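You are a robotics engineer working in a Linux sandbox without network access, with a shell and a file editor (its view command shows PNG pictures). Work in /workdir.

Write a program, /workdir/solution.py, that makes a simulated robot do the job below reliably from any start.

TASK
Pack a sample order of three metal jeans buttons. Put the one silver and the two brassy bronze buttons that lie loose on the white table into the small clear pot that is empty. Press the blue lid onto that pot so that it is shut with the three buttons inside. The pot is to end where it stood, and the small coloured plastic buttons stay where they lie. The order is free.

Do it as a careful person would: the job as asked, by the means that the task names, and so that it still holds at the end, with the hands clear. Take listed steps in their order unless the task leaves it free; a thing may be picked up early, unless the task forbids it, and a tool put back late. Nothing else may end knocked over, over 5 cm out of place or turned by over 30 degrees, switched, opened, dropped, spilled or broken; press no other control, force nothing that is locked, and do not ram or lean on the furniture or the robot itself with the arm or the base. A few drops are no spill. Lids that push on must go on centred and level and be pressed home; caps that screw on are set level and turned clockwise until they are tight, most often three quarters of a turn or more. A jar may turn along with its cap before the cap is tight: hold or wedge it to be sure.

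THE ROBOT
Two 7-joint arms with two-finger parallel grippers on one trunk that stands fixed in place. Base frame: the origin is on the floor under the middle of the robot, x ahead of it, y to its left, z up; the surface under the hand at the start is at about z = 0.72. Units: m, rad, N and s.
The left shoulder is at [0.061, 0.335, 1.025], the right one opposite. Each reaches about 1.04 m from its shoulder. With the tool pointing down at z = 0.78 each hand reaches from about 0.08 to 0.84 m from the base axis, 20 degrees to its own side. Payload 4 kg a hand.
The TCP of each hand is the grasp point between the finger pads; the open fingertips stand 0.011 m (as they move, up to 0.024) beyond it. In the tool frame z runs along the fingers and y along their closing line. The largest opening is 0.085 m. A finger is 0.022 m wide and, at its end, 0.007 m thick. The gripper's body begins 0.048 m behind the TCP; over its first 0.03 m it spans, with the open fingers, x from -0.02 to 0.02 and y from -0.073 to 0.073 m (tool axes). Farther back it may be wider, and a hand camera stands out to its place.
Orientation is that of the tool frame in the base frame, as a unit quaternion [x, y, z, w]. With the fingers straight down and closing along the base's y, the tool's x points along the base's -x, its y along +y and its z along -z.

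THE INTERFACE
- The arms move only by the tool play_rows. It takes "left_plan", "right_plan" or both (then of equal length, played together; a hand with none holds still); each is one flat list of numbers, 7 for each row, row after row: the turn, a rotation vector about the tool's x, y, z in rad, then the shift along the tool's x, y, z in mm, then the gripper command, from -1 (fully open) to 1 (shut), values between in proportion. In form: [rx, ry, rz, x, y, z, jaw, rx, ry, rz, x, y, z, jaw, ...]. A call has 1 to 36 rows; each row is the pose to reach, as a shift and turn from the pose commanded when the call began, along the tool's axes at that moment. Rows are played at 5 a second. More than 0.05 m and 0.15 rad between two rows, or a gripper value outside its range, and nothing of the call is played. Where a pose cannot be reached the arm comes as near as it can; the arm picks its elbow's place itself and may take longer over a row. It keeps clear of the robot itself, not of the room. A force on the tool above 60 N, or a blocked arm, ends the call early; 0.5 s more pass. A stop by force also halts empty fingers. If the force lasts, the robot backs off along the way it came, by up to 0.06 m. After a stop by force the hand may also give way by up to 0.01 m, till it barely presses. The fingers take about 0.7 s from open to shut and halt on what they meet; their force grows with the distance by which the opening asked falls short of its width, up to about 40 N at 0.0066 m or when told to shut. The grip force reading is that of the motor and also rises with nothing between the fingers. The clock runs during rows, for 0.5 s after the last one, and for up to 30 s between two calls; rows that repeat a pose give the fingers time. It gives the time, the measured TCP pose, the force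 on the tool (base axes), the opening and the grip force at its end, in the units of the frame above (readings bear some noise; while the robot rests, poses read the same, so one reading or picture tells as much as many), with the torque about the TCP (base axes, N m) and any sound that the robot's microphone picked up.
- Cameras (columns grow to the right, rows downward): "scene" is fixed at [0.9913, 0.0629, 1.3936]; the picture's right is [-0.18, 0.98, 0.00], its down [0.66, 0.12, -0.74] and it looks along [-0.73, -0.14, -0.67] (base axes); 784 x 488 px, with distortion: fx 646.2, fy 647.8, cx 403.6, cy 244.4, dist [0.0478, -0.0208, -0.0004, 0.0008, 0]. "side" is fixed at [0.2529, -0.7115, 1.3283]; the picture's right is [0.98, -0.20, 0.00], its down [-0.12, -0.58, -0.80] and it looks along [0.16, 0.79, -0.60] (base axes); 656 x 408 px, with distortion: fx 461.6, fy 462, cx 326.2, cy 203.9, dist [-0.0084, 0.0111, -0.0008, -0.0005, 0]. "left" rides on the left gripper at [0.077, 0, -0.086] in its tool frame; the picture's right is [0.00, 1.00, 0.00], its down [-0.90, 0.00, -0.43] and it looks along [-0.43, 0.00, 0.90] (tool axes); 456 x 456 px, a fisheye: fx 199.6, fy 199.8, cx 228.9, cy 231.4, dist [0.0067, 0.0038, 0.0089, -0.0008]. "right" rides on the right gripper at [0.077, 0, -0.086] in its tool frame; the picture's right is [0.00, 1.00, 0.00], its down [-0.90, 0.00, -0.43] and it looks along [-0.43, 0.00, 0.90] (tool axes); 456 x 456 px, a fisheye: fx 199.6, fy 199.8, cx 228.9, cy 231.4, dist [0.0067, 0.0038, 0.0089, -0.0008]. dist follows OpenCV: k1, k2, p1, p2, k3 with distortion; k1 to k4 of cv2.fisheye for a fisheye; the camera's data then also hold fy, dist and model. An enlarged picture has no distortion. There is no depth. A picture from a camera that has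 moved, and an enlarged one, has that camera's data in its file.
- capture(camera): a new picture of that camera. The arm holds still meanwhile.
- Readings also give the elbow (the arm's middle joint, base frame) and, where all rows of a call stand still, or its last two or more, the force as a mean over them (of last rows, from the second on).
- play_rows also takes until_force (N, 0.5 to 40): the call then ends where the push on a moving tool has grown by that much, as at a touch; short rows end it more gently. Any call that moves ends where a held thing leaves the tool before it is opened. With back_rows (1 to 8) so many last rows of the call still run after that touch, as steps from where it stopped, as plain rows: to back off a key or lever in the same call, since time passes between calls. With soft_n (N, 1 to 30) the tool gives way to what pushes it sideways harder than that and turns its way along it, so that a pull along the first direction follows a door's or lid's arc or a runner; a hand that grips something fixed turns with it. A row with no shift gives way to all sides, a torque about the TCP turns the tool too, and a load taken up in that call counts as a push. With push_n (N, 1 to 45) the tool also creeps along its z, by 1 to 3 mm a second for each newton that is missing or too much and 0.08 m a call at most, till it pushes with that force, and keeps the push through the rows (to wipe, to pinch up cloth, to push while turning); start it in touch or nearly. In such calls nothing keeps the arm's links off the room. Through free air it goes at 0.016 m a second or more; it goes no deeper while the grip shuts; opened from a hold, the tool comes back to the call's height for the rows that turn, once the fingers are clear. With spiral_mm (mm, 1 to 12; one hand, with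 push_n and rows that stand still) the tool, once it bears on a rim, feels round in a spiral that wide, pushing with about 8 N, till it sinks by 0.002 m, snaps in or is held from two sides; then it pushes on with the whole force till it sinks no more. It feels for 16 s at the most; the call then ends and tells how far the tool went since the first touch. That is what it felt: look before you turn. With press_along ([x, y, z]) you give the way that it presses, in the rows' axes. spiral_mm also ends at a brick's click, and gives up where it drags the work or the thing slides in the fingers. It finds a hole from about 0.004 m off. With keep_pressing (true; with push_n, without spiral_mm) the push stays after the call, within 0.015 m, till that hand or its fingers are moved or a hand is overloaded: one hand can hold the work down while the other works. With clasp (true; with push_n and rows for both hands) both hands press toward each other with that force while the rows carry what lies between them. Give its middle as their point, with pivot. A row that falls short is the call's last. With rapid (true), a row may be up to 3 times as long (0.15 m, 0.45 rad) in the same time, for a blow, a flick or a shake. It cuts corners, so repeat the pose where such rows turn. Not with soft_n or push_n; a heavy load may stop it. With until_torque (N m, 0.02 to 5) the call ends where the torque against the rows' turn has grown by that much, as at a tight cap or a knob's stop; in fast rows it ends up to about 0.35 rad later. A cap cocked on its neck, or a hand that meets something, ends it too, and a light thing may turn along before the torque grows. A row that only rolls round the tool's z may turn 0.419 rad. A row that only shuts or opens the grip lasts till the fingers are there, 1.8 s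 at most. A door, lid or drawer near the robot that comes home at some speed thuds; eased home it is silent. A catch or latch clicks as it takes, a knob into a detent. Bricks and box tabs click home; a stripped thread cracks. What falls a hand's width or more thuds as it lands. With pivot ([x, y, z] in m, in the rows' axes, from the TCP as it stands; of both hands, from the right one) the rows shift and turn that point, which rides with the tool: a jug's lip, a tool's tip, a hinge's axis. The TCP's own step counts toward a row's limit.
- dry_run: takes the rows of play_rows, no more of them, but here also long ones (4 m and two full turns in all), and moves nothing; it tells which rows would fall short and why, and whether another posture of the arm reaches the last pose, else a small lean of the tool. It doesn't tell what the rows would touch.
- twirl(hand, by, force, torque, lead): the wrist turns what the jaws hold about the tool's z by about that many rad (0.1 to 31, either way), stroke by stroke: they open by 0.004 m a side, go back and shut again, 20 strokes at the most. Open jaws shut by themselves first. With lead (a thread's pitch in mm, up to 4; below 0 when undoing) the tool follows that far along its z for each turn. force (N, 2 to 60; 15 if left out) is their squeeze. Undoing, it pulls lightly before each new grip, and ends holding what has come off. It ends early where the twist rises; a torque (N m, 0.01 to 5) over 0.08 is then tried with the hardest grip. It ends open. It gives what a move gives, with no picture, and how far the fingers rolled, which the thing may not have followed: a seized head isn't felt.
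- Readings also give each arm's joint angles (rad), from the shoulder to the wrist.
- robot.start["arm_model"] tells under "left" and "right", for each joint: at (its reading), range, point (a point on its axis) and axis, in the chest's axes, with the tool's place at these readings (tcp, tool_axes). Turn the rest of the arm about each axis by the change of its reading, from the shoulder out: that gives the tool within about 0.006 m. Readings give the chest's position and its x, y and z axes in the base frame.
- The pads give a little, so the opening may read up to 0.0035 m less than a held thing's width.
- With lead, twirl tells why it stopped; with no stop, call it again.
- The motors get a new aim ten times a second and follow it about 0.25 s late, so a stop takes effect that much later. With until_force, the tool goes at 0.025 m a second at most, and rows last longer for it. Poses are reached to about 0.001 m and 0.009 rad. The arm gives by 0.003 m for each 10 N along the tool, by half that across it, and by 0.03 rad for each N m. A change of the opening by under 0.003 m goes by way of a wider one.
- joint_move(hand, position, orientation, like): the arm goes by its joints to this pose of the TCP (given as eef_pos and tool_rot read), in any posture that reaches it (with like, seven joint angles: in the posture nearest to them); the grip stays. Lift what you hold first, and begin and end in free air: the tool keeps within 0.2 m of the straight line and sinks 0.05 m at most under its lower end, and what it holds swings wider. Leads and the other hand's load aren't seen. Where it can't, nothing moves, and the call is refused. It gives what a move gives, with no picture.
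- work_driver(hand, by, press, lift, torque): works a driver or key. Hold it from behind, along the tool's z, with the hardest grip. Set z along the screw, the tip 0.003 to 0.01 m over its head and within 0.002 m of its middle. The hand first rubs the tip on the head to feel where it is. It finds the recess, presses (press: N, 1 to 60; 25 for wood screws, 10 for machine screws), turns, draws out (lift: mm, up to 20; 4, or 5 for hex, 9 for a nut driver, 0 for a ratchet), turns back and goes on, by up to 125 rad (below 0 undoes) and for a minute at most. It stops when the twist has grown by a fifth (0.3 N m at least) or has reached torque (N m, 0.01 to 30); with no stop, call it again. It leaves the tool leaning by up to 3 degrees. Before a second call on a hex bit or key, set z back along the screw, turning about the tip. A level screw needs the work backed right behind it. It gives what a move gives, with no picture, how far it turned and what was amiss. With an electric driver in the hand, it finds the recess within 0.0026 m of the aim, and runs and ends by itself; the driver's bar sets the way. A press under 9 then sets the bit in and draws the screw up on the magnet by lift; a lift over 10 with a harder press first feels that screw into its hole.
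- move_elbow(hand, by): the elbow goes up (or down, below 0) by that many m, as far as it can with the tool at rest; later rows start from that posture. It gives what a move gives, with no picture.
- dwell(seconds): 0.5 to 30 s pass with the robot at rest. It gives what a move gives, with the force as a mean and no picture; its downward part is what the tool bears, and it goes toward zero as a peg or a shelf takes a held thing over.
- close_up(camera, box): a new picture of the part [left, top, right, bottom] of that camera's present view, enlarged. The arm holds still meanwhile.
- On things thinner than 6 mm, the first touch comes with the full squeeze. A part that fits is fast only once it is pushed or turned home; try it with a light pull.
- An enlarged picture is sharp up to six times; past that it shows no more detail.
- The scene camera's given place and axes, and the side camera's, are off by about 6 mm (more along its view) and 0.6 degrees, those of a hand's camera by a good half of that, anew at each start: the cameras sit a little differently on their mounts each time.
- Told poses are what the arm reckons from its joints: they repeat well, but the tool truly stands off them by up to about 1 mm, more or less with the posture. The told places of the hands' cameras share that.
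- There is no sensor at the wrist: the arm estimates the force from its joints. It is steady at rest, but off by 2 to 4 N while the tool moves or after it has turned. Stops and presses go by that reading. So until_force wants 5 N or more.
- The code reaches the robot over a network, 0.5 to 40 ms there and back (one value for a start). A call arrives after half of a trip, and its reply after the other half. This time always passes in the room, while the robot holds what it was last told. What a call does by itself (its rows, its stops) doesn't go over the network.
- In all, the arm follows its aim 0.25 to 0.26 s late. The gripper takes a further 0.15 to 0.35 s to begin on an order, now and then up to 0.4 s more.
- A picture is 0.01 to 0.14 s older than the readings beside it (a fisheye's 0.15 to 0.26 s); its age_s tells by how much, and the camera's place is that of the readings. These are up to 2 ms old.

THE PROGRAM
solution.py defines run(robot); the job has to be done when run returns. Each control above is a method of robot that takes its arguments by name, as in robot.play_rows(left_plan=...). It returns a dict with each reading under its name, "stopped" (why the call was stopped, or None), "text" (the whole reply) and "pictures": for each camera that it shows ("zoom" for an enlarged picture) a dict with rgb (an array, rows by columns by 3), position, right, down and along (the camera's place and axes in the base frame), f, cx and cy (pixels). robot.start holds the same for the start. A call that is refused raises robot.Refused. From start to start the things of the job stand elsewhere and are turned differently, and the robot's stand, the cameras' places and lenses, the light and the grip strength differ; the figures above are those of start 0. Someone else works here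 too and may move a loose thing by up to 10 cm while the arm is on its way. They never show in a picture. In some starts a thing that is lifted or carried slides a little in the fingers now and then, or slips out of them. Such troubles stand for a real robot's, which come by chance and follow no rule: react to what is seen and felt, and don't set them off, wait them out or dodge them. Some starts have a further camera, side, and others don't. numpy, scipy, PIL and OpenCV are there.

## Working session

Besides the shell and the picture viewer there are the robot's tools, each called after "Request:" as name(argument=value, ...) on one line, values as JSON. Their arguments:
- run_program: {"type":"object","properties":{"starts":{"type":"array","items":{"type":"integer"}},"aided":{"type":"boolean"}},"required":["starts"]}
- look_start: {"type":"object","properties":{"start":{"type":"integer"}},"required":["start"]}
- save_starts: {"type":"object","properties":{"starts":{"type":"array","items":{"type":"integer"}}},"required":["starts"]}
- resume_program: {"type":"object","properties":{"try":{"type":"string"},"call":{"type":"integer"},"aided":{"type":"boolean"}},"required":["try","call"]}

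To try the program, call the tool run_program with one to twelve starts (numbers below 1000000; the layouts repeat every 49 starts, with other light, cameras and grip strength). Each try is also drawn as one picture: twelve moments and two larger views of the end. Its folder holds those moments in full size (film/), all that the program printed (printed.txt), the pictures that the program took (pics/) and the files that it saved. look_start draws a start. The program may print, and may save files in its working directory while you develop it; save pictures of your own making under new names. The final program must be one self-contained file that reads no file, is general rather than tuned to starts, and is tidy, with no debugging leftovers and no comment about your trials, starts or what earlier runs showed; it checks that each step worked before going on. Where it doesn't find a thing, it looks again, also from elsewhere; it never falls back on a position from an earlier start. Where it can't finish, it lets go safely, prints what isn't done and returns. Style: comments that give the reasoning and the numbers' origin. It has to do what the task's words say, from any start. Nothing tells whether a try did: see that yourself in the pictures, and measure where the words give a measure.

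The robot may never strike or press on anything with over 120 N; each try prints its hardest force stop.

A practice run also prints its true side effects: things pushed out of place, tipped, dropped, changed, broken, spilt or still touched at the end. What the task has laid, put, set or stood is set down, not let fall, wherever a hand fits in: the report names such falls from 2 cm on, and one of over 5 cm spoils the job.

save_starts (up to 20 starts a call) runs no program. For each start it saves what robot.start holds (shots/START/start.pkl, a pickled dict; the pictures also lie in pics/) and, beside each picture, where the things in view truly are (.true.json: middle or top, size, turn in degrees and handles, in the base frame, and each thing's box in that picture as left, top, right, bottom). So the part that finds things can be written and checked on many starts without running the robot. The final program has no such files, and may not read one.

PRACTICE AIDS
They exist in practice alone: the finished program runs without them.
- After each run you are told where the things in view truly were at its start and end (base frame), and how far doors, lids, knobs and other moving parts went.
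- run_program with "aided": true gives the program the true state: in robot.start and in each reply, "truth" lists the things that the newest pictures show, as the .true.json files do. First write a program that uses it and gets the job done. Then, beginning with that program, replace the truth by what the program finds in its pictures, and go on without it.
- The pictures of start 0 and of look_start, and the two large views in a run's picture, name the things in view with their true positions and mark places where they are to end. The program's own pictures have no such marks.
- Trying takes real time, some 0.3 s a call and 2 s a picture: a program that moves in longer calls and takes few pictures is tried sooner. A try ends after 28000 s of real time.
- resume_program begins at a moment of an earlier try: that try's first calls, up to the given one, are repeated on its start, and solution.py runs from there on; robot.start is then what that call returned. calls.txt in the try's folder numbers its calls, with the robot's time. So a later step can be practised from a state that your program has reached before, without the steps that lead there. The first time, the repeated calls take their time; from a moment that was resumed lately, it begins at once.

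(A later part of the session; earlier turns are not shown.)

View /workdir/v/a.png

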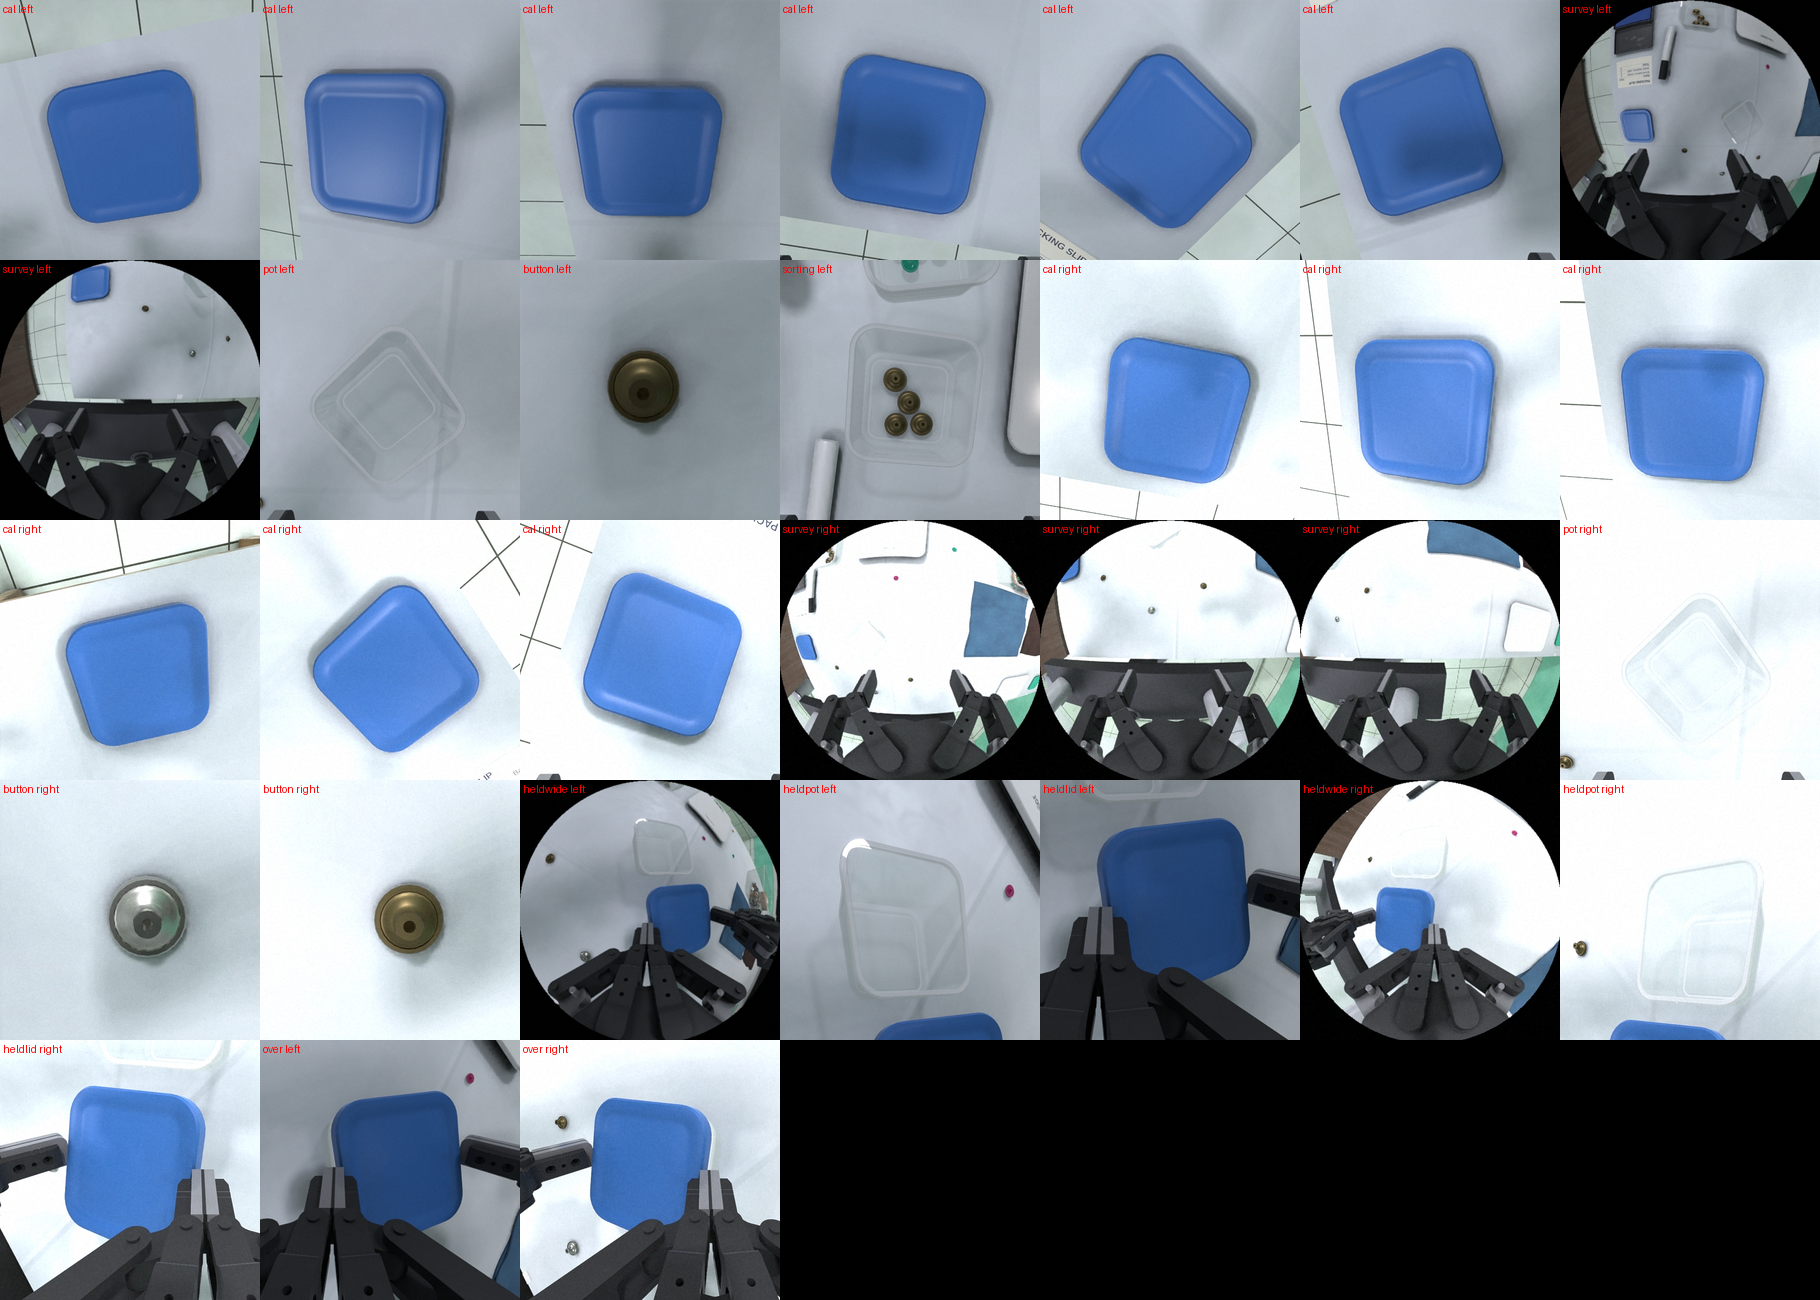

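Request:
run_program(starts=[2,3,5,9,11,15,17,20,24,26], aided=true)

```text
start 2: the program crashed; ended at 101 s after 49 calls; force stops 0; side effects: none; picture: runs/014_start2/film.png
truly, at the start (base frame, m): 20 mm jeans button middle [0.429, -0.225, 0.724], turned -130.0 degrees; stock pot middle [0.487, -0.011, 0.742], turned -14.0 degrees; 17 mm bronze jeans button middle [0.211, -0.161, 0.724], turned 43.0 degrees; 17 mm bronze jeans button middle [0.299, 0.024, 0.724], turned -151.0 degrees; pot lid middle [0.52, 0.15, 0.725], turned 90.0 degrees; 13 mm shank button middle [0.7, -0.21, 0.723], turned 140.0 degrees; folded cloth middle [0.588, -0.538, 0.722], its own corners [[0.712, -0.656, 0.721], [0.712, -0.413, 0.721], [0.646, -0.412, 0.722], [0.637, -0.664, 0.721]], 61% lying open; packing slip middle [0.67, 0.145, 0.72], its own corners [[0.707, 0.093, 0.72], [0.707, 0.197, 0.72], [0.633, 0.197, 0.72], [0.633, 0.093, 0.72]], 100% lying open; marker cap middle [0.665, 0.06, 0.73], turned 80.0 degrees
truly, at the end (base frame, m): 20 mm jeans button middle [0.429, -0.225, 0.724], turned -130.0 degrees; stock pot middle [0.487, -0.011, 0.742], turned -14.0 degrees; 17 mm bronze jeans button middle [0.211, -0.161, 0.724], turned 43.0 degrees; 17 mm bronze jeans button middle [0.299, 0.024, 0.724], turned -151.0 degrees; pot lid middle [0.52, 0.15, 0.725], turned 90.0 degrees
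Traceback (most recent call last):
  File "solution.py", line 313, in run
    if c[0]<0.65 and (c[1]>-0.1)==(s>0): keep('button',h,E.look_from(h,viewpoint(h,c,0.17),c,0.03))
                                                         ~~~~~~~~~~~^^^^^^^^^^^^^^^^^^^^^^^^^^^^^^
  File "solution.py", line 258, in look_from
    self.arms.travel(hand, pose, hold=2)
    ~~~~~~~~~~~~~~~~^^^^^^^^^^^^^^^^^^^^
  File "solution.py", line 156, in travel
    self.play({hand: poses + [pose] * hold})
    ~~~~~~~~~^^^^^^^^^^^^^^^^^^^^^^^^^^^^^^^
  File "solution.py", line 138, in play
    raise Trouble(stopped or "a pose was out of reach")
<run_path>.Trouble: a pose was out of reach

start 3: the program ran to its end; ended at 123 s after 67 calls; force stops 0; side effects: stock pot copper/cap is still touched; picture: runs/014_start3/film.png
truly, at the start (base frame, m): 20 mm jeans button middle [0.301, -0.422, 0.724], turned -141.0 degrees; stock pot middle [0.54, -0.019, 0.742], turned 5.0 degrees; 17 mm bronze jeans button middle [0.361, 0.057, 0.724], turned -140.0 degrees; 17 mm bronze jeans button middle [0.298, 0.041, 0.724], turned 100.0 degrees; pot lid middle [0.52, 0.15, 0.725], turned 90.0 degrees; marker cap middle [0.665, 0.06, 0.73], turned 80.0 degrees; packing slip middle [0.67, 0.145, 0.72], its own corners [[0.707, 0.093, 0.72], [0.707, 0.197, 0.72], [0.633, 0.197, 0.72], [0.633, 0.093, 0.72]], 100% lying open; folded cloth middle [0.588, -0.538, 0.722], its own corners [[0.712, -0.656, 0.721], [0.712, -0.413, 0.721], [0.646, -0.412, 0.722], [0.637, -0.664, 0.721]], 61% lying open; 20 mm bronze jeans button middle [0.787, -0.036, 0.727], turned -150.0 degrees; marker pen middle [0.714, 0.053, 0.729], turned 80.0 degrees; 20 mm bronze jeans button middle [0.787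, -0.014, 0.727], turned -98.0 degrees; sorting pot middle [0.805, -0.025, 0.742], turned 84.0 degrees; digital scale middle [0.865, -0.2, 0.729], turned 86.0 degrees
truly, at the end (base frame, m): 20 mm jeans button middle [0.301, -0.422, 0.724], turned -141.0 degrees; stock pot middle [0.54, -0.019, 0.742], turned 3.0 degrees; 17 mm bronze jeans button middle [0.361, 0.057, 0.724], turned -140.0 degrees; 17 mm bronze jeans button middle [0.298, 0.041, 0.724], turned 100.0 degrees; pot lid middle [0.541, -0.02, 0.779], turned 95.0 degrees; marker cap middle [0.665, 0.06, 0.73], turned 80.0 degrees; packing slip middle [0.67, 0.145, 0.72], its own corners [[0.707, 0.093, 0.72], [0.707, 0.197, 0.72], [0.633, 0.197, 0.72], [0.633, 0.093, 0.72]], 100% lying open; marker pen middle [0.714, 0.053, 0.729], turned 80.0 degrees; 13 mm shank button middle [0.7, -0.21, 0.723], turned 140.0 degrees; 20 mm bronze jeans button middle [0.787, -0.036, 0.727], turned -150.0 degrees; 20 mm bronze jeans button middle [0.787, -0.014, 0.727], turned -98.0 degrees; sorting pot middle [0.805, -0.025, 0.742], turned 84.0 degrees; 20 mm bronze jeans button middle [0.805, -0.025, 0.727], turned 104.0 degrees; 20 mm bronze jeans button middle [0.823, -0.014, 0.727], turned 12.0 degrees; ink pad middle [0.8, 0.145, 0.728], turned 90.0 degrees; digital scale middle [0.865, -0.2, 0.729], turned 86.0 degrees
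5 {'left': (25, 20, 0.402), 'right': (25, 20, 0.462)}

start 5: the program ran to its end; ended at 122 s after 67 calls; force stops 0; side effects: stock pot copper/cap is still touched; picture: runs/014_start5/film.png
truly, at the start (base frame, m): 20 mm jeans button middle [0.446, -0.117, 0.724], turned -73.0 degrees; stock pot middle [0.647, -0.119, 0.742], turned -78.0 degrees; 17 mm bronze jeans button middle [0.337, -0.195, 0.724], turned 155.0 degrees; 17 mm bronze jeans button middle [0.385, 0.043, 0.724], turned 128.0 degrees; pot lid middle [0.52, 0.15, 0.725], turned 90.0 degrees; packing slip middle [0.67, 0.145, 0.72], its own corners [[0.707, 0.093, 0.72], [0.707, 0.197, 0.72], [0.633, 0.197, 0.72], [0.633, 0.093, 0.72]], 100% lying open; marker cap middle [0.665, 0.06, 0.73], turned 80.0 degrees; 13 mm shank button middle [0.7, -0.21, 0.723], turned 140.0 degrees; marker pen middle [0.714, 0.053, 0.729], turned 80.0 degrees; folded cloth middle [0.587, -0.538, 0.722], its own corners [[0.712, -0.656, 0.721], [0.712, -0.413, 0.721], [0.646, -0.412, 0.722], [0.636, -0.664, 0.721]], 61% lying open; 14 mm shank button middle [0.79, -0.355, 0.723], turned 172.0 degrees; ink pad middle [0.8, 0.145, 0.728], turned 90.0 degrees; 20 mm bronze jeans button middle [0.787, -0.014, 0.727], turned -98.0 degrees; sorting pot middle [0.805, -0.025, 0.742], turned 84.0 degrees; 20 mm bronze jeans button middle [0.787, -0.036, 0.727], turned -150.0 degrees; 20 mm bronze jeans button middle [0.805, -0.025, 0.727], turned 104.0 degrees
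truly, at the end (base frame, m): 20 mm jeans button middle [0.446, -0.117, 0.724], turned -73.0 degrees; stock pot middle [0.647, -0.119, 0.742], turned -78.0 degrees; 17 mm bronze jeans button middle [0.337, -0.195, 0.724], turned 155.0 degrees; 17 mm bronze jeans button middle [0.385, 0.043, 0.724], turned 128.0 degrees; pot lid middle [0.647, -0.12, 0.781], turned 101.0 degrees; 13 mm shank button middle [0.7, -0.21, 0.723], turned 140.0 degrees; marker cap middle [0.665, 0.06, 0.73], turned 80.0 degrees; marker pen middle [0.714, 0.053, 0.729], turned 80.0 degrees; 20 mm bronze jeans button middle [0.787, -0.036, 0.727], turned -150.0 degrees; 20 mm bronze jeans button middle [0.787, -0.014, 0.727], turned -98.0 degrees; sorting pot middle [0.805, -0.025, 0.742], turned 84.0 degrees; 20 mm bronze jeans button middle [0.805, -0.025, 0.727], turned 104.0 degrees; 20 mm bronze jeans button middle [0.823, -0.014, 0.727], turned 12.0 degrees; digital scale middle [0.865, -0.2, 0.729], turned 86.0 degrees; packing slip middle [0.67, 0.145, 0.72], its own corners [[0.707, 0.093, 0.72], [0.707, 0.197, 0.72], [0.633, 0.197, 0.72], [0.633, 0.093, 0.72]], 100% lying open; 14 mm shank button middle [0.79, -0.355, 0.723], turned 172.0 degrees
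12 {'left': (25, 20, 0.532), 'right': (25, 20, 0.53)}

start 9: the program ran to its end; ended at 128 s after 67 calls; force stops 0; side effects: stock pot copper/cap is still touched; picture: runs/014_start9/film.png
truly, at the start (base frame, m): 20 mm jeans button middle [0.338, -0.09, 0.724], turned -88.0 degrees; stock pot middle [0.59, -0.249, 0.742], turned 146.0 degrees; 17 mm bronze jeans button middle [0.261, -0.06, 0.724], turned 60.0 degrees; 17 mm bronze jeans button middle [0.377, -0.135, 0.724], turned -75.0 degrees; folded cloth middle [0.638, -0.488, 0.722], its own corners [[0.762, -0.606, 0.721], [0.762, -0.363, 0.721], [0.696, -0.362, 0.722], [0.687, -0.614, 0.721]], 61% lying open; pot lid middle [0.57, 0.2, 0.725], turned 90.0 degrees; marker cap middle [0.715, 0.11, 0.73], turned 80.0 degrees; packing slip middle [0.72, 0.195, 0.72], its own corners [[0.757, 0.143, 0.72], [0.757, 0.247, 0.72], [0.683, 0.247, 0.72], [0.683, 0.143, 0.72]], 100% lying open; marker pen middle [0.764, 0.103, 0.729], turned 80.0 degrees; big button tub middle [0.836, -0.53, 0.764], turned 89.0 degrees; 17 mm jeans button middle [0.833, -0.513, 0.728], turned -23.0 degrees; 14 mm shank button middle [0.84, -0.304, 0.723], turned 172.0 degrees; 13 mm shank button middle [0.75, -0.16, 0.723], turned 140.0 degrees; 17 mm jeans button middle [0.858, -0.56, 0.741], turned 8.0 degrees; 20 mm bronze jeans button middle [0.837, 0.036, 0.727], turned -98.0 degrees; big tub lid middle [0.355, -0.7, 0.725], turned 90.0 degrees
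truly, at the end (base frame, m): 20 mm jeans button middle [0.338, -0.09, 0.724], turned -88.0 degrees; stock pot middle [0.59, -0.249, 0.742], turned 146.0 degrees; 17 mm bronze jeans button middle [0.261, -0.06, 0.724], turned 60.0 degrees; 17 mm bronze jeans button middle [0.377, -0.135, 0.724], turned -75.0 degrees; pot lid middle [0.591, -0.248, 0.781], turned 56.0 degrees; 13 mm shank button middle [0.75, -0.16, 0.723], turned 140.0 degrees; folded cloth middle [0.638, -0.488, 0.722], its own corners [[0.762, -0.606, 0.721], [0.762, -0.363, 0.721], [0.696, -0.362, 0.722], [0.687, -0.614, 0.721]], 61% lying open; 14 mm shank button middle [0.84, -0.304, 0.723], turned 172.0 degrees; digital scale middle [0.915, -0.15, 0.729], turned 86.0 degrees; 20 mm bronze jeans button middle [0.837, 0.015, 0.727], turned -150.0 degrees; 14 mm shank button middle [0.786, -0.506, 0.727], turned -129.0 degrees; 20 mm bronze jeans button middle [0.837, 0.036, 0.727], turned -98.0 degrees; sorting pot middle [0.855, 0.025, 0.742], turned 84.0 degrees; 17 mm jeans button middle [0.78, -0.519, 0.73], turned 29.0 degrees; marker cap middle [0.715, 0.11, 0.73], turned 80.0 degrees; 20 mm bronze jeans button middle [0.855, 0.025, 0.727], turned 104.0 degrees
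-34 {'left': (25, 20, 0.667), 'right': (25, 20, 0.533)}

start 11: the program ran to its end; ended at 127 s after 67 calls; force stops 0; side effects: stock pot copper/cap is still touched; picture: runs/014_start11/film.png
truly, at the start (base frame, m): 20 mm jeans button middle [0.331, -0.219, 0.724], turned 26.0 degrees; stock pot middle [0.722, 0.054, 0.742], turned -158.0 degrees; 17 mm bronze jeans button middle [0.384, 0.016, 0.724], turned -9.0 degrees; 17 mm bronze jeans button middle [0.533, -0.21, 0.724], turned 168.0 degrees; pot lid middle [0.62, 0.25, 0.725], turned 90.0 degrees; marker cap middle [0.765, 0.16, 0.73], turned 80.0 degrees; packing slip middle [0.77, 0.245, 0.72], its own corners [[0.807, 0.193, 0.72], [0.807, 0.297, 0.72], [0.733, 0.297, 0.72], [0.733, 0.193, 0.72]], 100% lying open; marker pen middle [0.814, 0.153, 0.729], turned 80.0 degrees; folded cloth middle [0.687, -0.438, 0.722], its own corners [[0.812, -0.556, 0.721], [0.812, -0.313, 0.721], [0.746, -0.312, 0.722], [0.736, -0.564, 0.721]], 61% lying open; 13 mm shank button middle [0.8, -0.11, 0.723], turned 140.0 degrees
truly, at the end (base frame, m): 20 mm jeans button middle [0.331, -0.219, 0.724], turned 26.0 degrees; stock pot middle [0.722, 0.054, 0.742], turned -158.0 degrees; 17 mm bronze jeans button middle [0.384, 0.016, 0.724], turned -9.0 degrees; 17 mm bronze jeans button middle [0.533, -0.21, 0.724], turned 168.0 degrees; pot lid middle [0.723, 0.053, 0.781], turned 112.0 degrees; marker cap middle [0.765, 0.16, 0.73], turned 80.0 degrees; 13 mm shank button middle [0.8, -0.11, 0.723], turned 140.0 degrees; marker pen middle [0.814, 0.153, 0.729], turned 80.0 degrees; packing slip middle [0.77, 0.245, 0.72], its own corners [[0.807, 0.193, 0.72], [0.807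, 0.297, 0.72], [0.733, 0.297, 0.72], [0.733, 0.193, 0.72]], 100% lying open; 20 mm bronze jeans button middle [0.887, 0.064, 0.727], turned -150.0 degrees; 20 mm bronze jeans button middle [0.887, 0.086, 0.727], turned -98.0 degrees; sorting pot middle [0.905, 0.075, 0.742], turned 84.0 degrees; 20 mm bronze jeans button middle [0.905, 0.075, 0.727], turned 104.0 degrees; 20 mm bronze jeans button middle [0.923, 0.086, 0.727], turned 12.0 degrees; digital scale middle [0.965, -0.1, 0.729], turned 86.0 degrees; ink pad middle [0.9, 0.245, 0.728], turned 90.0 degrees
22 {'left': (25, 20, 0.516), 'right': (25, 20, 0.665)}

start 15: the program ran to its end; ended at 126 s after 67 calls; force stops 0; side effects: stock pot copper/cap is still touched; picture: runs/014_start15/film.png
truly, at the start (base frame, m): 20 mm jeans button middle [0.437, -0.497, 0.724], turned -142.0 degrees; stock pot middle [0.637, -0.125, 0.742], turned -77.0 degrees; 17 mm bronze jeans button middle [0.336, -0.029, 0.724], turned 76.0 degrees; 17 mm bronze jeans button middle [0.317, -0.229, 0.724], turned -111.0 degrees; pot lid middle [0.52, 0.1, 0.725], turned 90.0 degrees; marker cap middle [0.665, 0.01, 0.73], turned 80.0 degrees; packing slip middle [0.67, 0.095, 0.72], its own corners [[0.707, 0.043, 0.72], [0.707, 0.147, 0.72], [0.633, 0.147, 0.72], [0.633, 0.043, 0.72]], 100% lying open; folded cloth middle [0.588, -0.588, 0.722], its own corners [[0.712, -0.706, 0.721], [0.712, -0.463, 0.721], [0.646, -0.462, 0.722], [0.637, -0.714, 0.721]], 61% lying open; marker pen middle [0.714, 0.003, 0.729], turned 80.0 degrees; 13 mm shank button middle [0.7, -0.26, 0.723], turned 140.0 degrees; 14 mm shank button middle [0.79, -0.404, 0.723], turned 172.0 degrees; 14 mm shank button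 middle [0.736, -0.606, 0.727], turned -129.0 degrees; 17 mm jeans button middle [0.73, -0.619, 0.73], turned 29.0 degrees; 14 mm shank button middle [0.725, -0.637, 0.73], turned -75.0 degrees; 14 mm shank button middle [0.738, -0.623, 0.726], turned 162.0 degrees; 20 mm copper jeans button middle [0.743, -0.637, 0.733], turned -21.0 degrees
truly, at the end (base frame, m): 20 mm jeans button middle [0.437, -0.497, 0.724], turned -142.0 degrees; stock pot middle [0.637, -0.125, 0.742], turned -77.0 degrees; 17 mm bronze jeans button middle [0.336, -0.029, 0.724], turned 76.0 degrees; 17 mm bronze jeans button middle [0.317, -0.229, 0.724], turned -111.0 degrees; pot lid middle [0.637, -0.125, 0.781], turned 103.0 degrees; marker cap middle [0.665, 0.01, 0.73], turned 80.0 degrees; 13 mm shank button middle [0.7, -0.26, 0.723], turned 140.0 degrees; marker pen middle [0.714, 0.003, 0.729], turned 80.0 degrees; 20 mm bronze jeans button middle [0.787, -0.064, 0.727], turned -98.0 degrees; 20 mm bronze jeans button middle [0.787, -0.086, 0.727], turned -150.0 degrees; packing slip middle [0.67, 0.095, 0.72], its own corners [[0.707, 0.043, 0.72], [0.707, 0.147, 0.72], [0.633, 0.147, 0.72], [0.633, 0.043, 0.72]], 100% lying open; sorting pot middle [0.805, -0.075, 0.742], turned 84.0 degrees; 20 mm bronze jeans button middle [0.805, -0.075, 0.727], turned 104.0 degrees; 20 mm bronze jeans button middle [0.823, -0.064, 0.727], turned 12.0 degrees; digital scale middle [0.865, -0.25, 0.729], turned 86.0 degrees; ink pad middle [0.8, 0.095, 0.728], turned 90.0 degrees
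truly, parts that move: digital scale tare button slides from 0 (shut) to 2 (open) mm: -0 at the start, -0 to -0 on the way, -0 at the end
13 {'left': (25, 20, 0.526), 'right': (25, 20, 0.524)}

start 17: the program crashed; ended at 101 s after 49 calls; force stops 0; side effects: none; picture: runs/014_start17/film.png
truly, at the start (base frame, m): 20 mm jeans button middle [0.275, -0.245, 0.724], turned -43.0 degrees; stock pot middle [0.522, 0.02, 0.742], turned 52.0 degrees; 17 mm bronze jeans button middle [0.366, -0.024, 0.724], turned 54.0 degrees; 17 mm bronze jeans button middle [0.361, 0.019, 0.724], turned 5.0 degrees; pot lid middle [0.52, 0.15, 0.725], turned 90.0 degrees; packing slip middle [0.67, 0.145, 0.72], its own corners [[0.707, 0.093, 0.72], [0.707, 0.197, 0.72], [0.633, 0.197, 0.72], [0.633, 0.093, 0.72]], 100% lying open; marker cap middle [0.665, 0.06, 0.73], turned 80.0 degrees; 13 mm shank button middle [0.7, -0.21, 0.723], turned 140.0 degrees; marker pen middle [0.714, 0.053, 0.729], turned 80.0 degrees; ink pad middle [0.8, 0.145, 0.728], turned 90.0 degrees; 20 mm bronze jeans button middle [0.787, -0.036, 0.727], turned -150.0 degrees
truly, at the end (base frame, m): 20 mm jeans button middle [0.275, -0.245, 0.724], turned -43.0 degrees; stock pot middle [0.522, 0.02, 0.742], turned 52.0 degrees; 17 mm bronze jeans button middle [0.366, -0.024, 0.724], turned 54.0 degrees; 17 mm bronze jeans button middle [0.361, 0.019, 0.724], turned 5.0 degrees; pot lid middle [0.52, 0.15, 0.725], turned 90.0 degrees
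Traceback (most recent call last):
  File "solution.py", line 313, in run
    if c[0]<0.65 and (c[1]>-0.1)==(s>0): keep('button',h,E.look_from(h,viewpoint(h,c,0.17),c,0.03))
                                                         ~~~~~~~~~~~^^^^^^^^^^^^^^^^^^^^^^^^^^^^^^
  File "solution.py", line 258, in look_from
    self.arms.travel(hand, pose, hold=2)
    ~~~~~~~~~~~~~~~~^^^^^^^^^^^^^^^^^^^^
  File "solution.py", line 156, in travel
    self.play({hand: poses + [pose] * hold})
    ~~~~~~~~~^^^^^^^^^^^^^^^^^^^^^^^^^^^^^^^
  File "solution.py", line 138, in play
    raise Trouble(stopped or "a pose was out of reach")
<run_path>.Trouble: a pose was out of reach

start 20: the program ran to its end; ended at 125 s after 67 calls; force stops 0; side effects: stock pot copper/cap is still touched; picture: runs/014_start20/film.png
truly, at the start (base frame, m): 20 mm jeans button middle [0.334, -0.088, 0.724], turned -140.0 degrees; stock pot middle [0.617, -0.294, 0.742], turned -147.0 degrees; 17 mm bronze jeans button middle [0.297, -0.051, 0.724], turned -112.0 degrees; 17 mm bronze jeans button middle [0.431, -0.259, 0.724], turned -177.0 degrees; pot lid middle [0.52, 0.15, 0.725], turned 90.0 degrees; folded cloth middle [0.588, -0.538, 0.722], its own corners [[0.712, -0.656, 0.721], [0.712, -0.413, 0.721], [0.646, -0.412, 0.722], [0.637, -0.664, 0.721]], 61% lying open; marker cap middle [0.665, 0.06, 0.73], turned 80.0 degrees; 17 mm jeans button middle [0.73, -0.569, 0.73], turned 29.0 degrees; 14 mm shank button middle [0.736, -0.556, 0.727], turned -129.0 degrees; 14 mm shank button middle [0.727, -0.604, 0.737], turned 13.0 degrees; 20 mm copper jeans button middle [0.743, -0.587, 0.733], turned -21.0 degrees; packing slip middle [0.67, 0.145, 0.72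], its own corners [[0.707, 0.093, 0.72], [0.707, 0.197, 0.72], [0.633, 0.197, 0.72], [0.633, 0.093, 0.72]], 100% lying open; 13 mm shank button middle [0.7, -0.21, 0.723], turned 140.0 degrees; 14 mm shank button middle [0.735, -0.621, 0.741], turned -64.0 degrees; 20 mm bronze jeans button middle [0.757, -0.564, 0.728], turned -31.0 degrees; 17 mm jeans button middle [0.737, -0.628, 0.737], turned -100.0 degrees
truly, at the end (base frame, m): 20 mm jeans button middle [0.334, -0.088, 0.724], turned -140.0 degrees; stock pot middle [0.617, -0.294, 0.742], turned -147.0 degrees; 17 mm bronze jeans button middle [0.297, -0.051, 0.724], turned -112.0 degrees; 17 mm bronze jeans button middle [0.431, -0.259, 0.724], turned -177.0 degrees; pot lid middle [0.617, -0.297, 0.781], turned 122.0 degrees; 13 mm shank button middle [0.7, -0.21, 0.723], turned 140.0 degrees; 14 mm shank button middle [0.79, -0.354, 0.723], turned 172.0 degrees; folded cloth middle [0.588, -0.538, 0.722], its own corners [[0.712, -0.656, 0.721], [0.712, -0.413, 0.721], [0.646, -0.412, 0.722], [0.637, -0.664, 0.721]], 61% lying open; 14 mm shank button middle [0.736, -0.556, 0.727], turned -129.0 degrees; 17 mm jeans button middle [0.73, -0.569, 0.73], turned 29.0 degrees; 20 mm bronze jeans button middle [0.757, -0.564, 0.728], turned -31.0 degrees; 17 mm jeans button middle [0.783, -0.563, 0.728], turned -23.0 degrees; 17 mm jeans button middle [0.752, -0.577, 0.729], turned -68.0 degrees; 20 mm copper jeans button middle [0.743, -0.587, 0.733], turned -21.0 degrees; 17 mm jeans button middle [0.795, -0.559, 0.731], turned 124.0 degrees; big button tub middle [0.786, -0.58, 0.764], turned 89.0 degrees
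33 {'left': (25, 20, 0.637), 'right': (25, 20, 0.606)}

start 24: the program ran to its end; ended at 124 s after 67 calls; force stops 0; side effects: stock pot copper/cap is still touched; picture: runs/014_start24/film.png
truly, at the start (base frame, m): 20 mm jeans button middle [0.431, -0.328, 0.724], turned -166.0 degrees; stock pot middle [0.624, -0.309, 0.742], turned -119.0 degrees; 17 mm bronze jeans button middle [0.376, 0.05, 0.724], turned 121.0 degrees; 17 mm bronze jeans button middle [0.306, -0.076, 0.724], turned 177.0 degrees; pot lid middle [0.52, 0.1, 0.725], turned 90.0 degrees; folded cloth middle [0.588, -0.588, 0.722], its own corners [[0.712, -0.706, 0.721], [0.712, -0.463, 0.721], [0.646, -0.462, 0.722], [0.637, -0.714, 0.721]], 61% lying open; 13 mm shank button middle [0.7, -0.26, 0.723], turned 140.0 degrees; marker cap middle [0.665, 0.01, 0.73], turned 80.0 degrees; packing slip middle [0.67, 0.095, 0.72], its own corners [[0.707, 0.043, 0.72], [0.707, 0.147, 0.72], [0.633, 0.147, 0.72], [0.633, 0.043, 0.72]], 100% lying open; 14 mm shank button middle [0.79, -0.404, 0.723], turned 172.0 degrees
truly, at the end (base frame, m): 20 mm jeans button middle [0.431, -0.328, 0.724], turned -166.0 degrees; stock pot middle [0.624, -0.309, 0.742], turned -119.0 degrees; 17 mm bronze jeans button middle [0.376, 0.05, 0.724], turned 121.0 degrees; 17 mm bronze jeans button middle [0.306, -0.076, 0.724], turned 177.0 degrees; pot lid middle [0.625, -0.309, 0.781], turned 60.0 degrees; 13 mm shank button middle [0.7, -0.26, 0.723], turned 140.0 degrees; 14 mm shank button middle [0.79, -0.404, 0.723], turned 172.0 degrees; digital scale middle [0.865, -0.25, 0.729], turned 86.0 degrees; 20 mm bronze jeans button middle [0.787, -0.086, 0.727],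 turned -150.0 degrees; folded cloth middle [0.588, -0.588, 0.722], its own corners [[0.712, -0.706, 0.721], [0.712, -0.463, 0.721], [0.646, -0.462, 0.722], [0.637, -0.714, 0.721]], 61% lying open; sorting pot middle [0.805, -0.075, 0.742], turned 84.0 degrees; 20 mm bronze jeans button middle [0.787, -0.064, 0.727], turned -98.0 degrees; 20 mm bronze jeans button middle [0.805, -0.075, 0.727], turned 104.0 degrees; 20 mm bronze jeans button middle [0.823, -0.064, 0.727], turned 12.0 degrees; marker pen middle [0.714, 0.003, 0.729], turned 80.0 degrees; marker cap middle [0.665, 0.01, 0.73], turned 80.0 degrees
-29 {'left': (25, 25, 0.689), 'right': (25, 20, 0.433)}

start 26: the program crashed; ended at 100 s after 47 calls; force stops 0; side effects: none; picture: runs/014_start26/film.png
truly, at the start (base frame, m): 20 mm jeans button middle [0.359, -0.451, 0.724], turned -55.0 degrees; stock pot middle [0.698, -0.181, 0.742], turned 159.0 degrees; 17 mm bronze jeans button middle [0.3, -0.309, 0.724], turned 138.0 degrees; 17 mm bronze jeans button middle [0.312, -0.158, 0.724], turned -169.0 degrees; pot lid middle [0.57, 0.1, 0.725], turned 90.0 degrees; folded cloth middle [0.637, -0.588, 0.722], its own corners [[0.762, -0.706, 0.721], [0.762, -0.463, 0.721], [0.696, -0.462, 0.722], [0.686, -0.714, 0.721]], 61% lying open
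truly, at the end (base frame, m): 20 mm jeans button middle [0.359, -0.451, 0.724], turned -55.0 degrees; stock pot middle [0.698, -0.181, 0.742], turned 159.0 degrees; 17 mm bronze jeans button middle [0.3, -0.309, 0.724], turned 138.0 degrees; 17 mm bronze jeans button middle [0.312, -0.158, 0.724], turned -169.0 degrees
Traceback (most recent call last):
  File "solution.py", line 313, in run
    if c[0]<0.65 and (c[1]>-0.1)==(s>0): keep('button',h,E.look_from(h,viewpoint(h,c,0.17),c,0.03))
                                                         ~~~~~~~~~~~^^^^^^^^^^^^^^^^^^^^^^^^^^^^^^
  File "solution.py", line 258, in look_from
    self.arms.travel(hand, pose, hold=2)
    ~~~~~~~~~~~~~~~~^^^^^^^^^^^^^^^^^^^^
  File "solution.py", line 156, in travel
    self.play({hand: poses + [pose] * hold})
    ~~~~~~~~~^^^^^^^^^^^^^^^^^^^^^^^^^^^^^^^
  File "solution.py", line 138, in play
    raise Trouble(stopped or "a pose was out of reach")
<run_path>.Trouble: a pose was out of reach
```

```bash
cd /workdir; cat src/a_base.py
```

```text
"""Pack three metal jeans buttons into the empty clear pot and press the blue lid onto it."""
import itertools
from collections import namedtuple

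import cv2
import numpy as np
from scipy import ndimage, optimize
from scipy.spatial.transform import Rotation as Rot

# ---------------------------------------------------------------- the robot (m, rad)
EZ = np.array([0.0, 0.0, 1.0])
SIDE = {"left": 1, "right": -1}
OTHER = {"left": "right", "right": "left"}
SHOULDER = {h: np.array([0.061, 0.335 * s, 1.025]) for h, s in SIDE.items()}
WRIST = np.array([0.0, 0.0, -0.31])       # wrist centre in the tool frame (arm model)
REACH = 0.69                              # shoulder to wrist; the arm is straight at 0.735
CAMERA = np.array([0.077, 0.0, -0.086])   # hand camera in the tool frame
CAMERA_AXES = np.array([[0.0, -0.903, -0.43], [1.0, 0.0, 0.0], [0.0, -0.43, 0.903]])  # right, down, along
MAX_OPENING = 0.085
TIP = 0.0237                              # fingertips beyond the TCP, nearly shut
TIP_HALF = (0.011, 0.0042)                # half width and half thickness of the shut fingers' end
# Fingers down and camera away from the robot: the last joint is then near the middle of its range.
FORWARD = Rot.from_quat([1.0, 0.0, 0.0, 0.0])
POSTURE = [0.0, 0.4, -0.3, 1.5, 0.1, 1.3, -0.3]      # elbow up; the readings are mirrored, so it serves both arms
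PARK = {h: np.array([0.36, 0.44 * s, 0.98]) for h, s in SIDE.items()}

# ---------------------------------------------------------------- the things (m)
TABLE = 0.72                              # as told; each hand feels for it before it relies on it

Pose = namedtuple("Pose", "p R")


class Trouble(Exception):
    """A step did not work out; the caller may look again and retry."""


def unit(v):
    return v / np.linalg.norm(v)


def turn(angle):
    """Rotation about the vertical."""
    return Rot.from_rotvec([0.0, 0.0, angle])


def quarter(angle):
    """The same heading of a square, within 45 degrees of zero."""
    return (angle + np.pi / 4) % (np.pi / 2) - np.pi / 4


def heading(R):
    x = R.apply([1.0, 0.0, 0.0])
    return np.arctan2(x[1], x[0])


def chain(a, b):
    """Pose b, given in the frame a, in a's parent frame."""
    return Pose(a.p + a.R.apply(b.p), a.R * b.R)


def inverse(a):
    return Pose(-a.R.inv().apply(a.p), a.R.inv())


def between(a, b, step, step_turn=0.12):
    """Poses from a (left out) to b, no farther apart than the steps; they start and end gently."""
    rotvec = (a.R.inv() * b.R).as_rotvec()
    n = max(np.linalg.norm(b.p - a.p) / step, np.linalg.norm(rotvec) / step_turn)
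    n = max(1, int(np.ceil(n * 1.25)))
    s = np.arange(1, n + 1) / n
    s = s - 0.25 * np.sin(2 * np.pi * s) / (2 * np.pi)     # steepest in the middle, by the 1.25 above
    return [Pose(a.p + (b.p - a.p) * k, a.R * Rot.from_rotvec(rotvec * k)) for k in s]


def stretch(hand, pose):
    """Distance from the shoulder to the wrist centre at this pose of the tool."""
    return np.linalg.norm(pose.p + pose.R.apply(WRIST) - SHOULDER[hand])


def leaned(hand, pose, pivot):
    """The pose, leaned about the pivot toward the shoulder by just as much as the reach needs."""
    axis = unit(np.cross(EZ, SHOULDER[hand] - pivot))
    for degrees in range(0, 46, 3):
        lean = Rot.from_rotvec(axis * np.radians(degrees))
        result = Pose(pivot + lean.apply(pose.p - pivot), lean * pose.R)
        if stretch(hand, result) <= REACH:
            break
    return result


class Arms:
    """Moves in base coordinates. Rows count from the commanded pose, so that pose is kept here."""

    def __init__(self, robot):
        self.robot = robot
        self.reply = robot.start
        self.aim = {h: self.measured(h) for h in SIDE}
        self.jaw = {h: -1.0 for h in SIDE}
        self.sounds = []

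    def measured(self, hand):
        return Pose(np.array(self.reply[hand + "_eef_pos"]), Rot.from_quat(self.reply[hand + "_tool_rot"]))

    def force(self, hand):
        return np.array(self.reply[hand + "_contact_force"])

    def opening(self, hand):
        return self.reply[hand + "_opening"]

    def set_opening(self, hand, width):
        """The opening that the next rows ask for."""
        self.jaw[hand] = float(np.clip(1 - 2 * width / MAX_OPENING, -1, 1))

    def rows(self, plans):
        args = {}
        for hand, poses in plans.items():
            back = inverse(self.aim[hand])
            steps = [chain(back, pose) for pose in poses]
            args[hand + "_plan"] = [float(x) for s in steps for x in (*s.R.as_rotvec(), *s.p * 1000, self.jaw[hand])]
        return args

    def reachable(self, plans):
        return "fall short" not in self.robot.dry_run(**self.rows(plans))["text"]

    def play(self, plans, **options):
        """Plays poses for one hand or both. Returns True if an asked-for touch ended the call."""
        count = len(next(iter(plans.values())))
        for first in range(0, count, 36):
            part = {h: poses[first:first + 36] for h, poses in plans.items()}
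            self.reply = self.robot.play_rows(**self.rows(part), **options)
            if self.reply.get("heard"):
                self.sounds.append(str(self.reply["heard"]))
            stopped = self.reply["stopped"]
            if stopped or "out of reach" in self.reply["text"]:
                self.aim.update({h: self.measured(h) for h in part})
                if stopped and "as was asked" in stopped:
                    return True
                raise Trouble(stopped or "a pose was out of reach")
            self.aim.update({h: poses[-1] for h, poses in part.items()})
        return False

    def move(self, targets, step=0.045, hold=0, **options):
        """Straight lines to the targets (by hand), then `hold` rows at rest."""
        plans = {h: between(self.aim[h], pose, step) for h, pose in targets.items()}
        count = max(len(poses) for poses in plans.values()) + hold
        return self.play({h: poses + [poses[-1]] * (count - len(poses)) for h, poses in plans.items()}, **options)

    def travel(self, hand, pose, hold=0):
        """To a pose by way of a height where the fingers clear everything on the table (0.09 m tall at most)."""
        start, clear = self.aim[hand], TABLE + 0.14
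        stops = [start, pose]
        if np.linalg.norm((pose.p - start.p)[:2]) > 0.02:
            stops[1:1] = [Pose(np.r_[s.p[:2], max(s.p[2], clear)], s.R) for s in (start, pose)]
        poses = [q for a, b in zip(stops, stops[1:]) if a is start and b is pose or np.linalg.norm(a.p - b.p) > 1e-4
                 for q in between(a, b, 0.045)]
        self.play({hand: poses + [pose] * hold})

    def rise(self, hands):
        self.move({h: Pose(np.r_[self.aim[h].p[:2], max(self.aim[h].p[2], TABLE + 0.16)], self.aim[h].R) for h in hands})

    def park(self, hand):
        """Out of the other arm's way, in the standard posture. This also makes the kept aim exact again."""
        pose = Pose(PARK[hand], FORWARD)
        if np.linalg.norm(self.aim[hand].p - pose.p) < 1e-6:
            return
        if self.aim[hand].p[2] < TABLE + 0.16:
            self.rise([hand])
        try:
            self.reply = self.robot.joint_move(hand=hand, position=pose.p.tolist(),
                                               orientation=pose.R.as_quat().tolist(), like=POSTURE)
        except self.robot.Refused:
            self.travel(hand, pose)
            return
        arrived = np.linalg.norm(self.measured(hand).p - pose.p) < 0.003
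        self.aim[hand] = pose if arrived else self.measured(hand)
```

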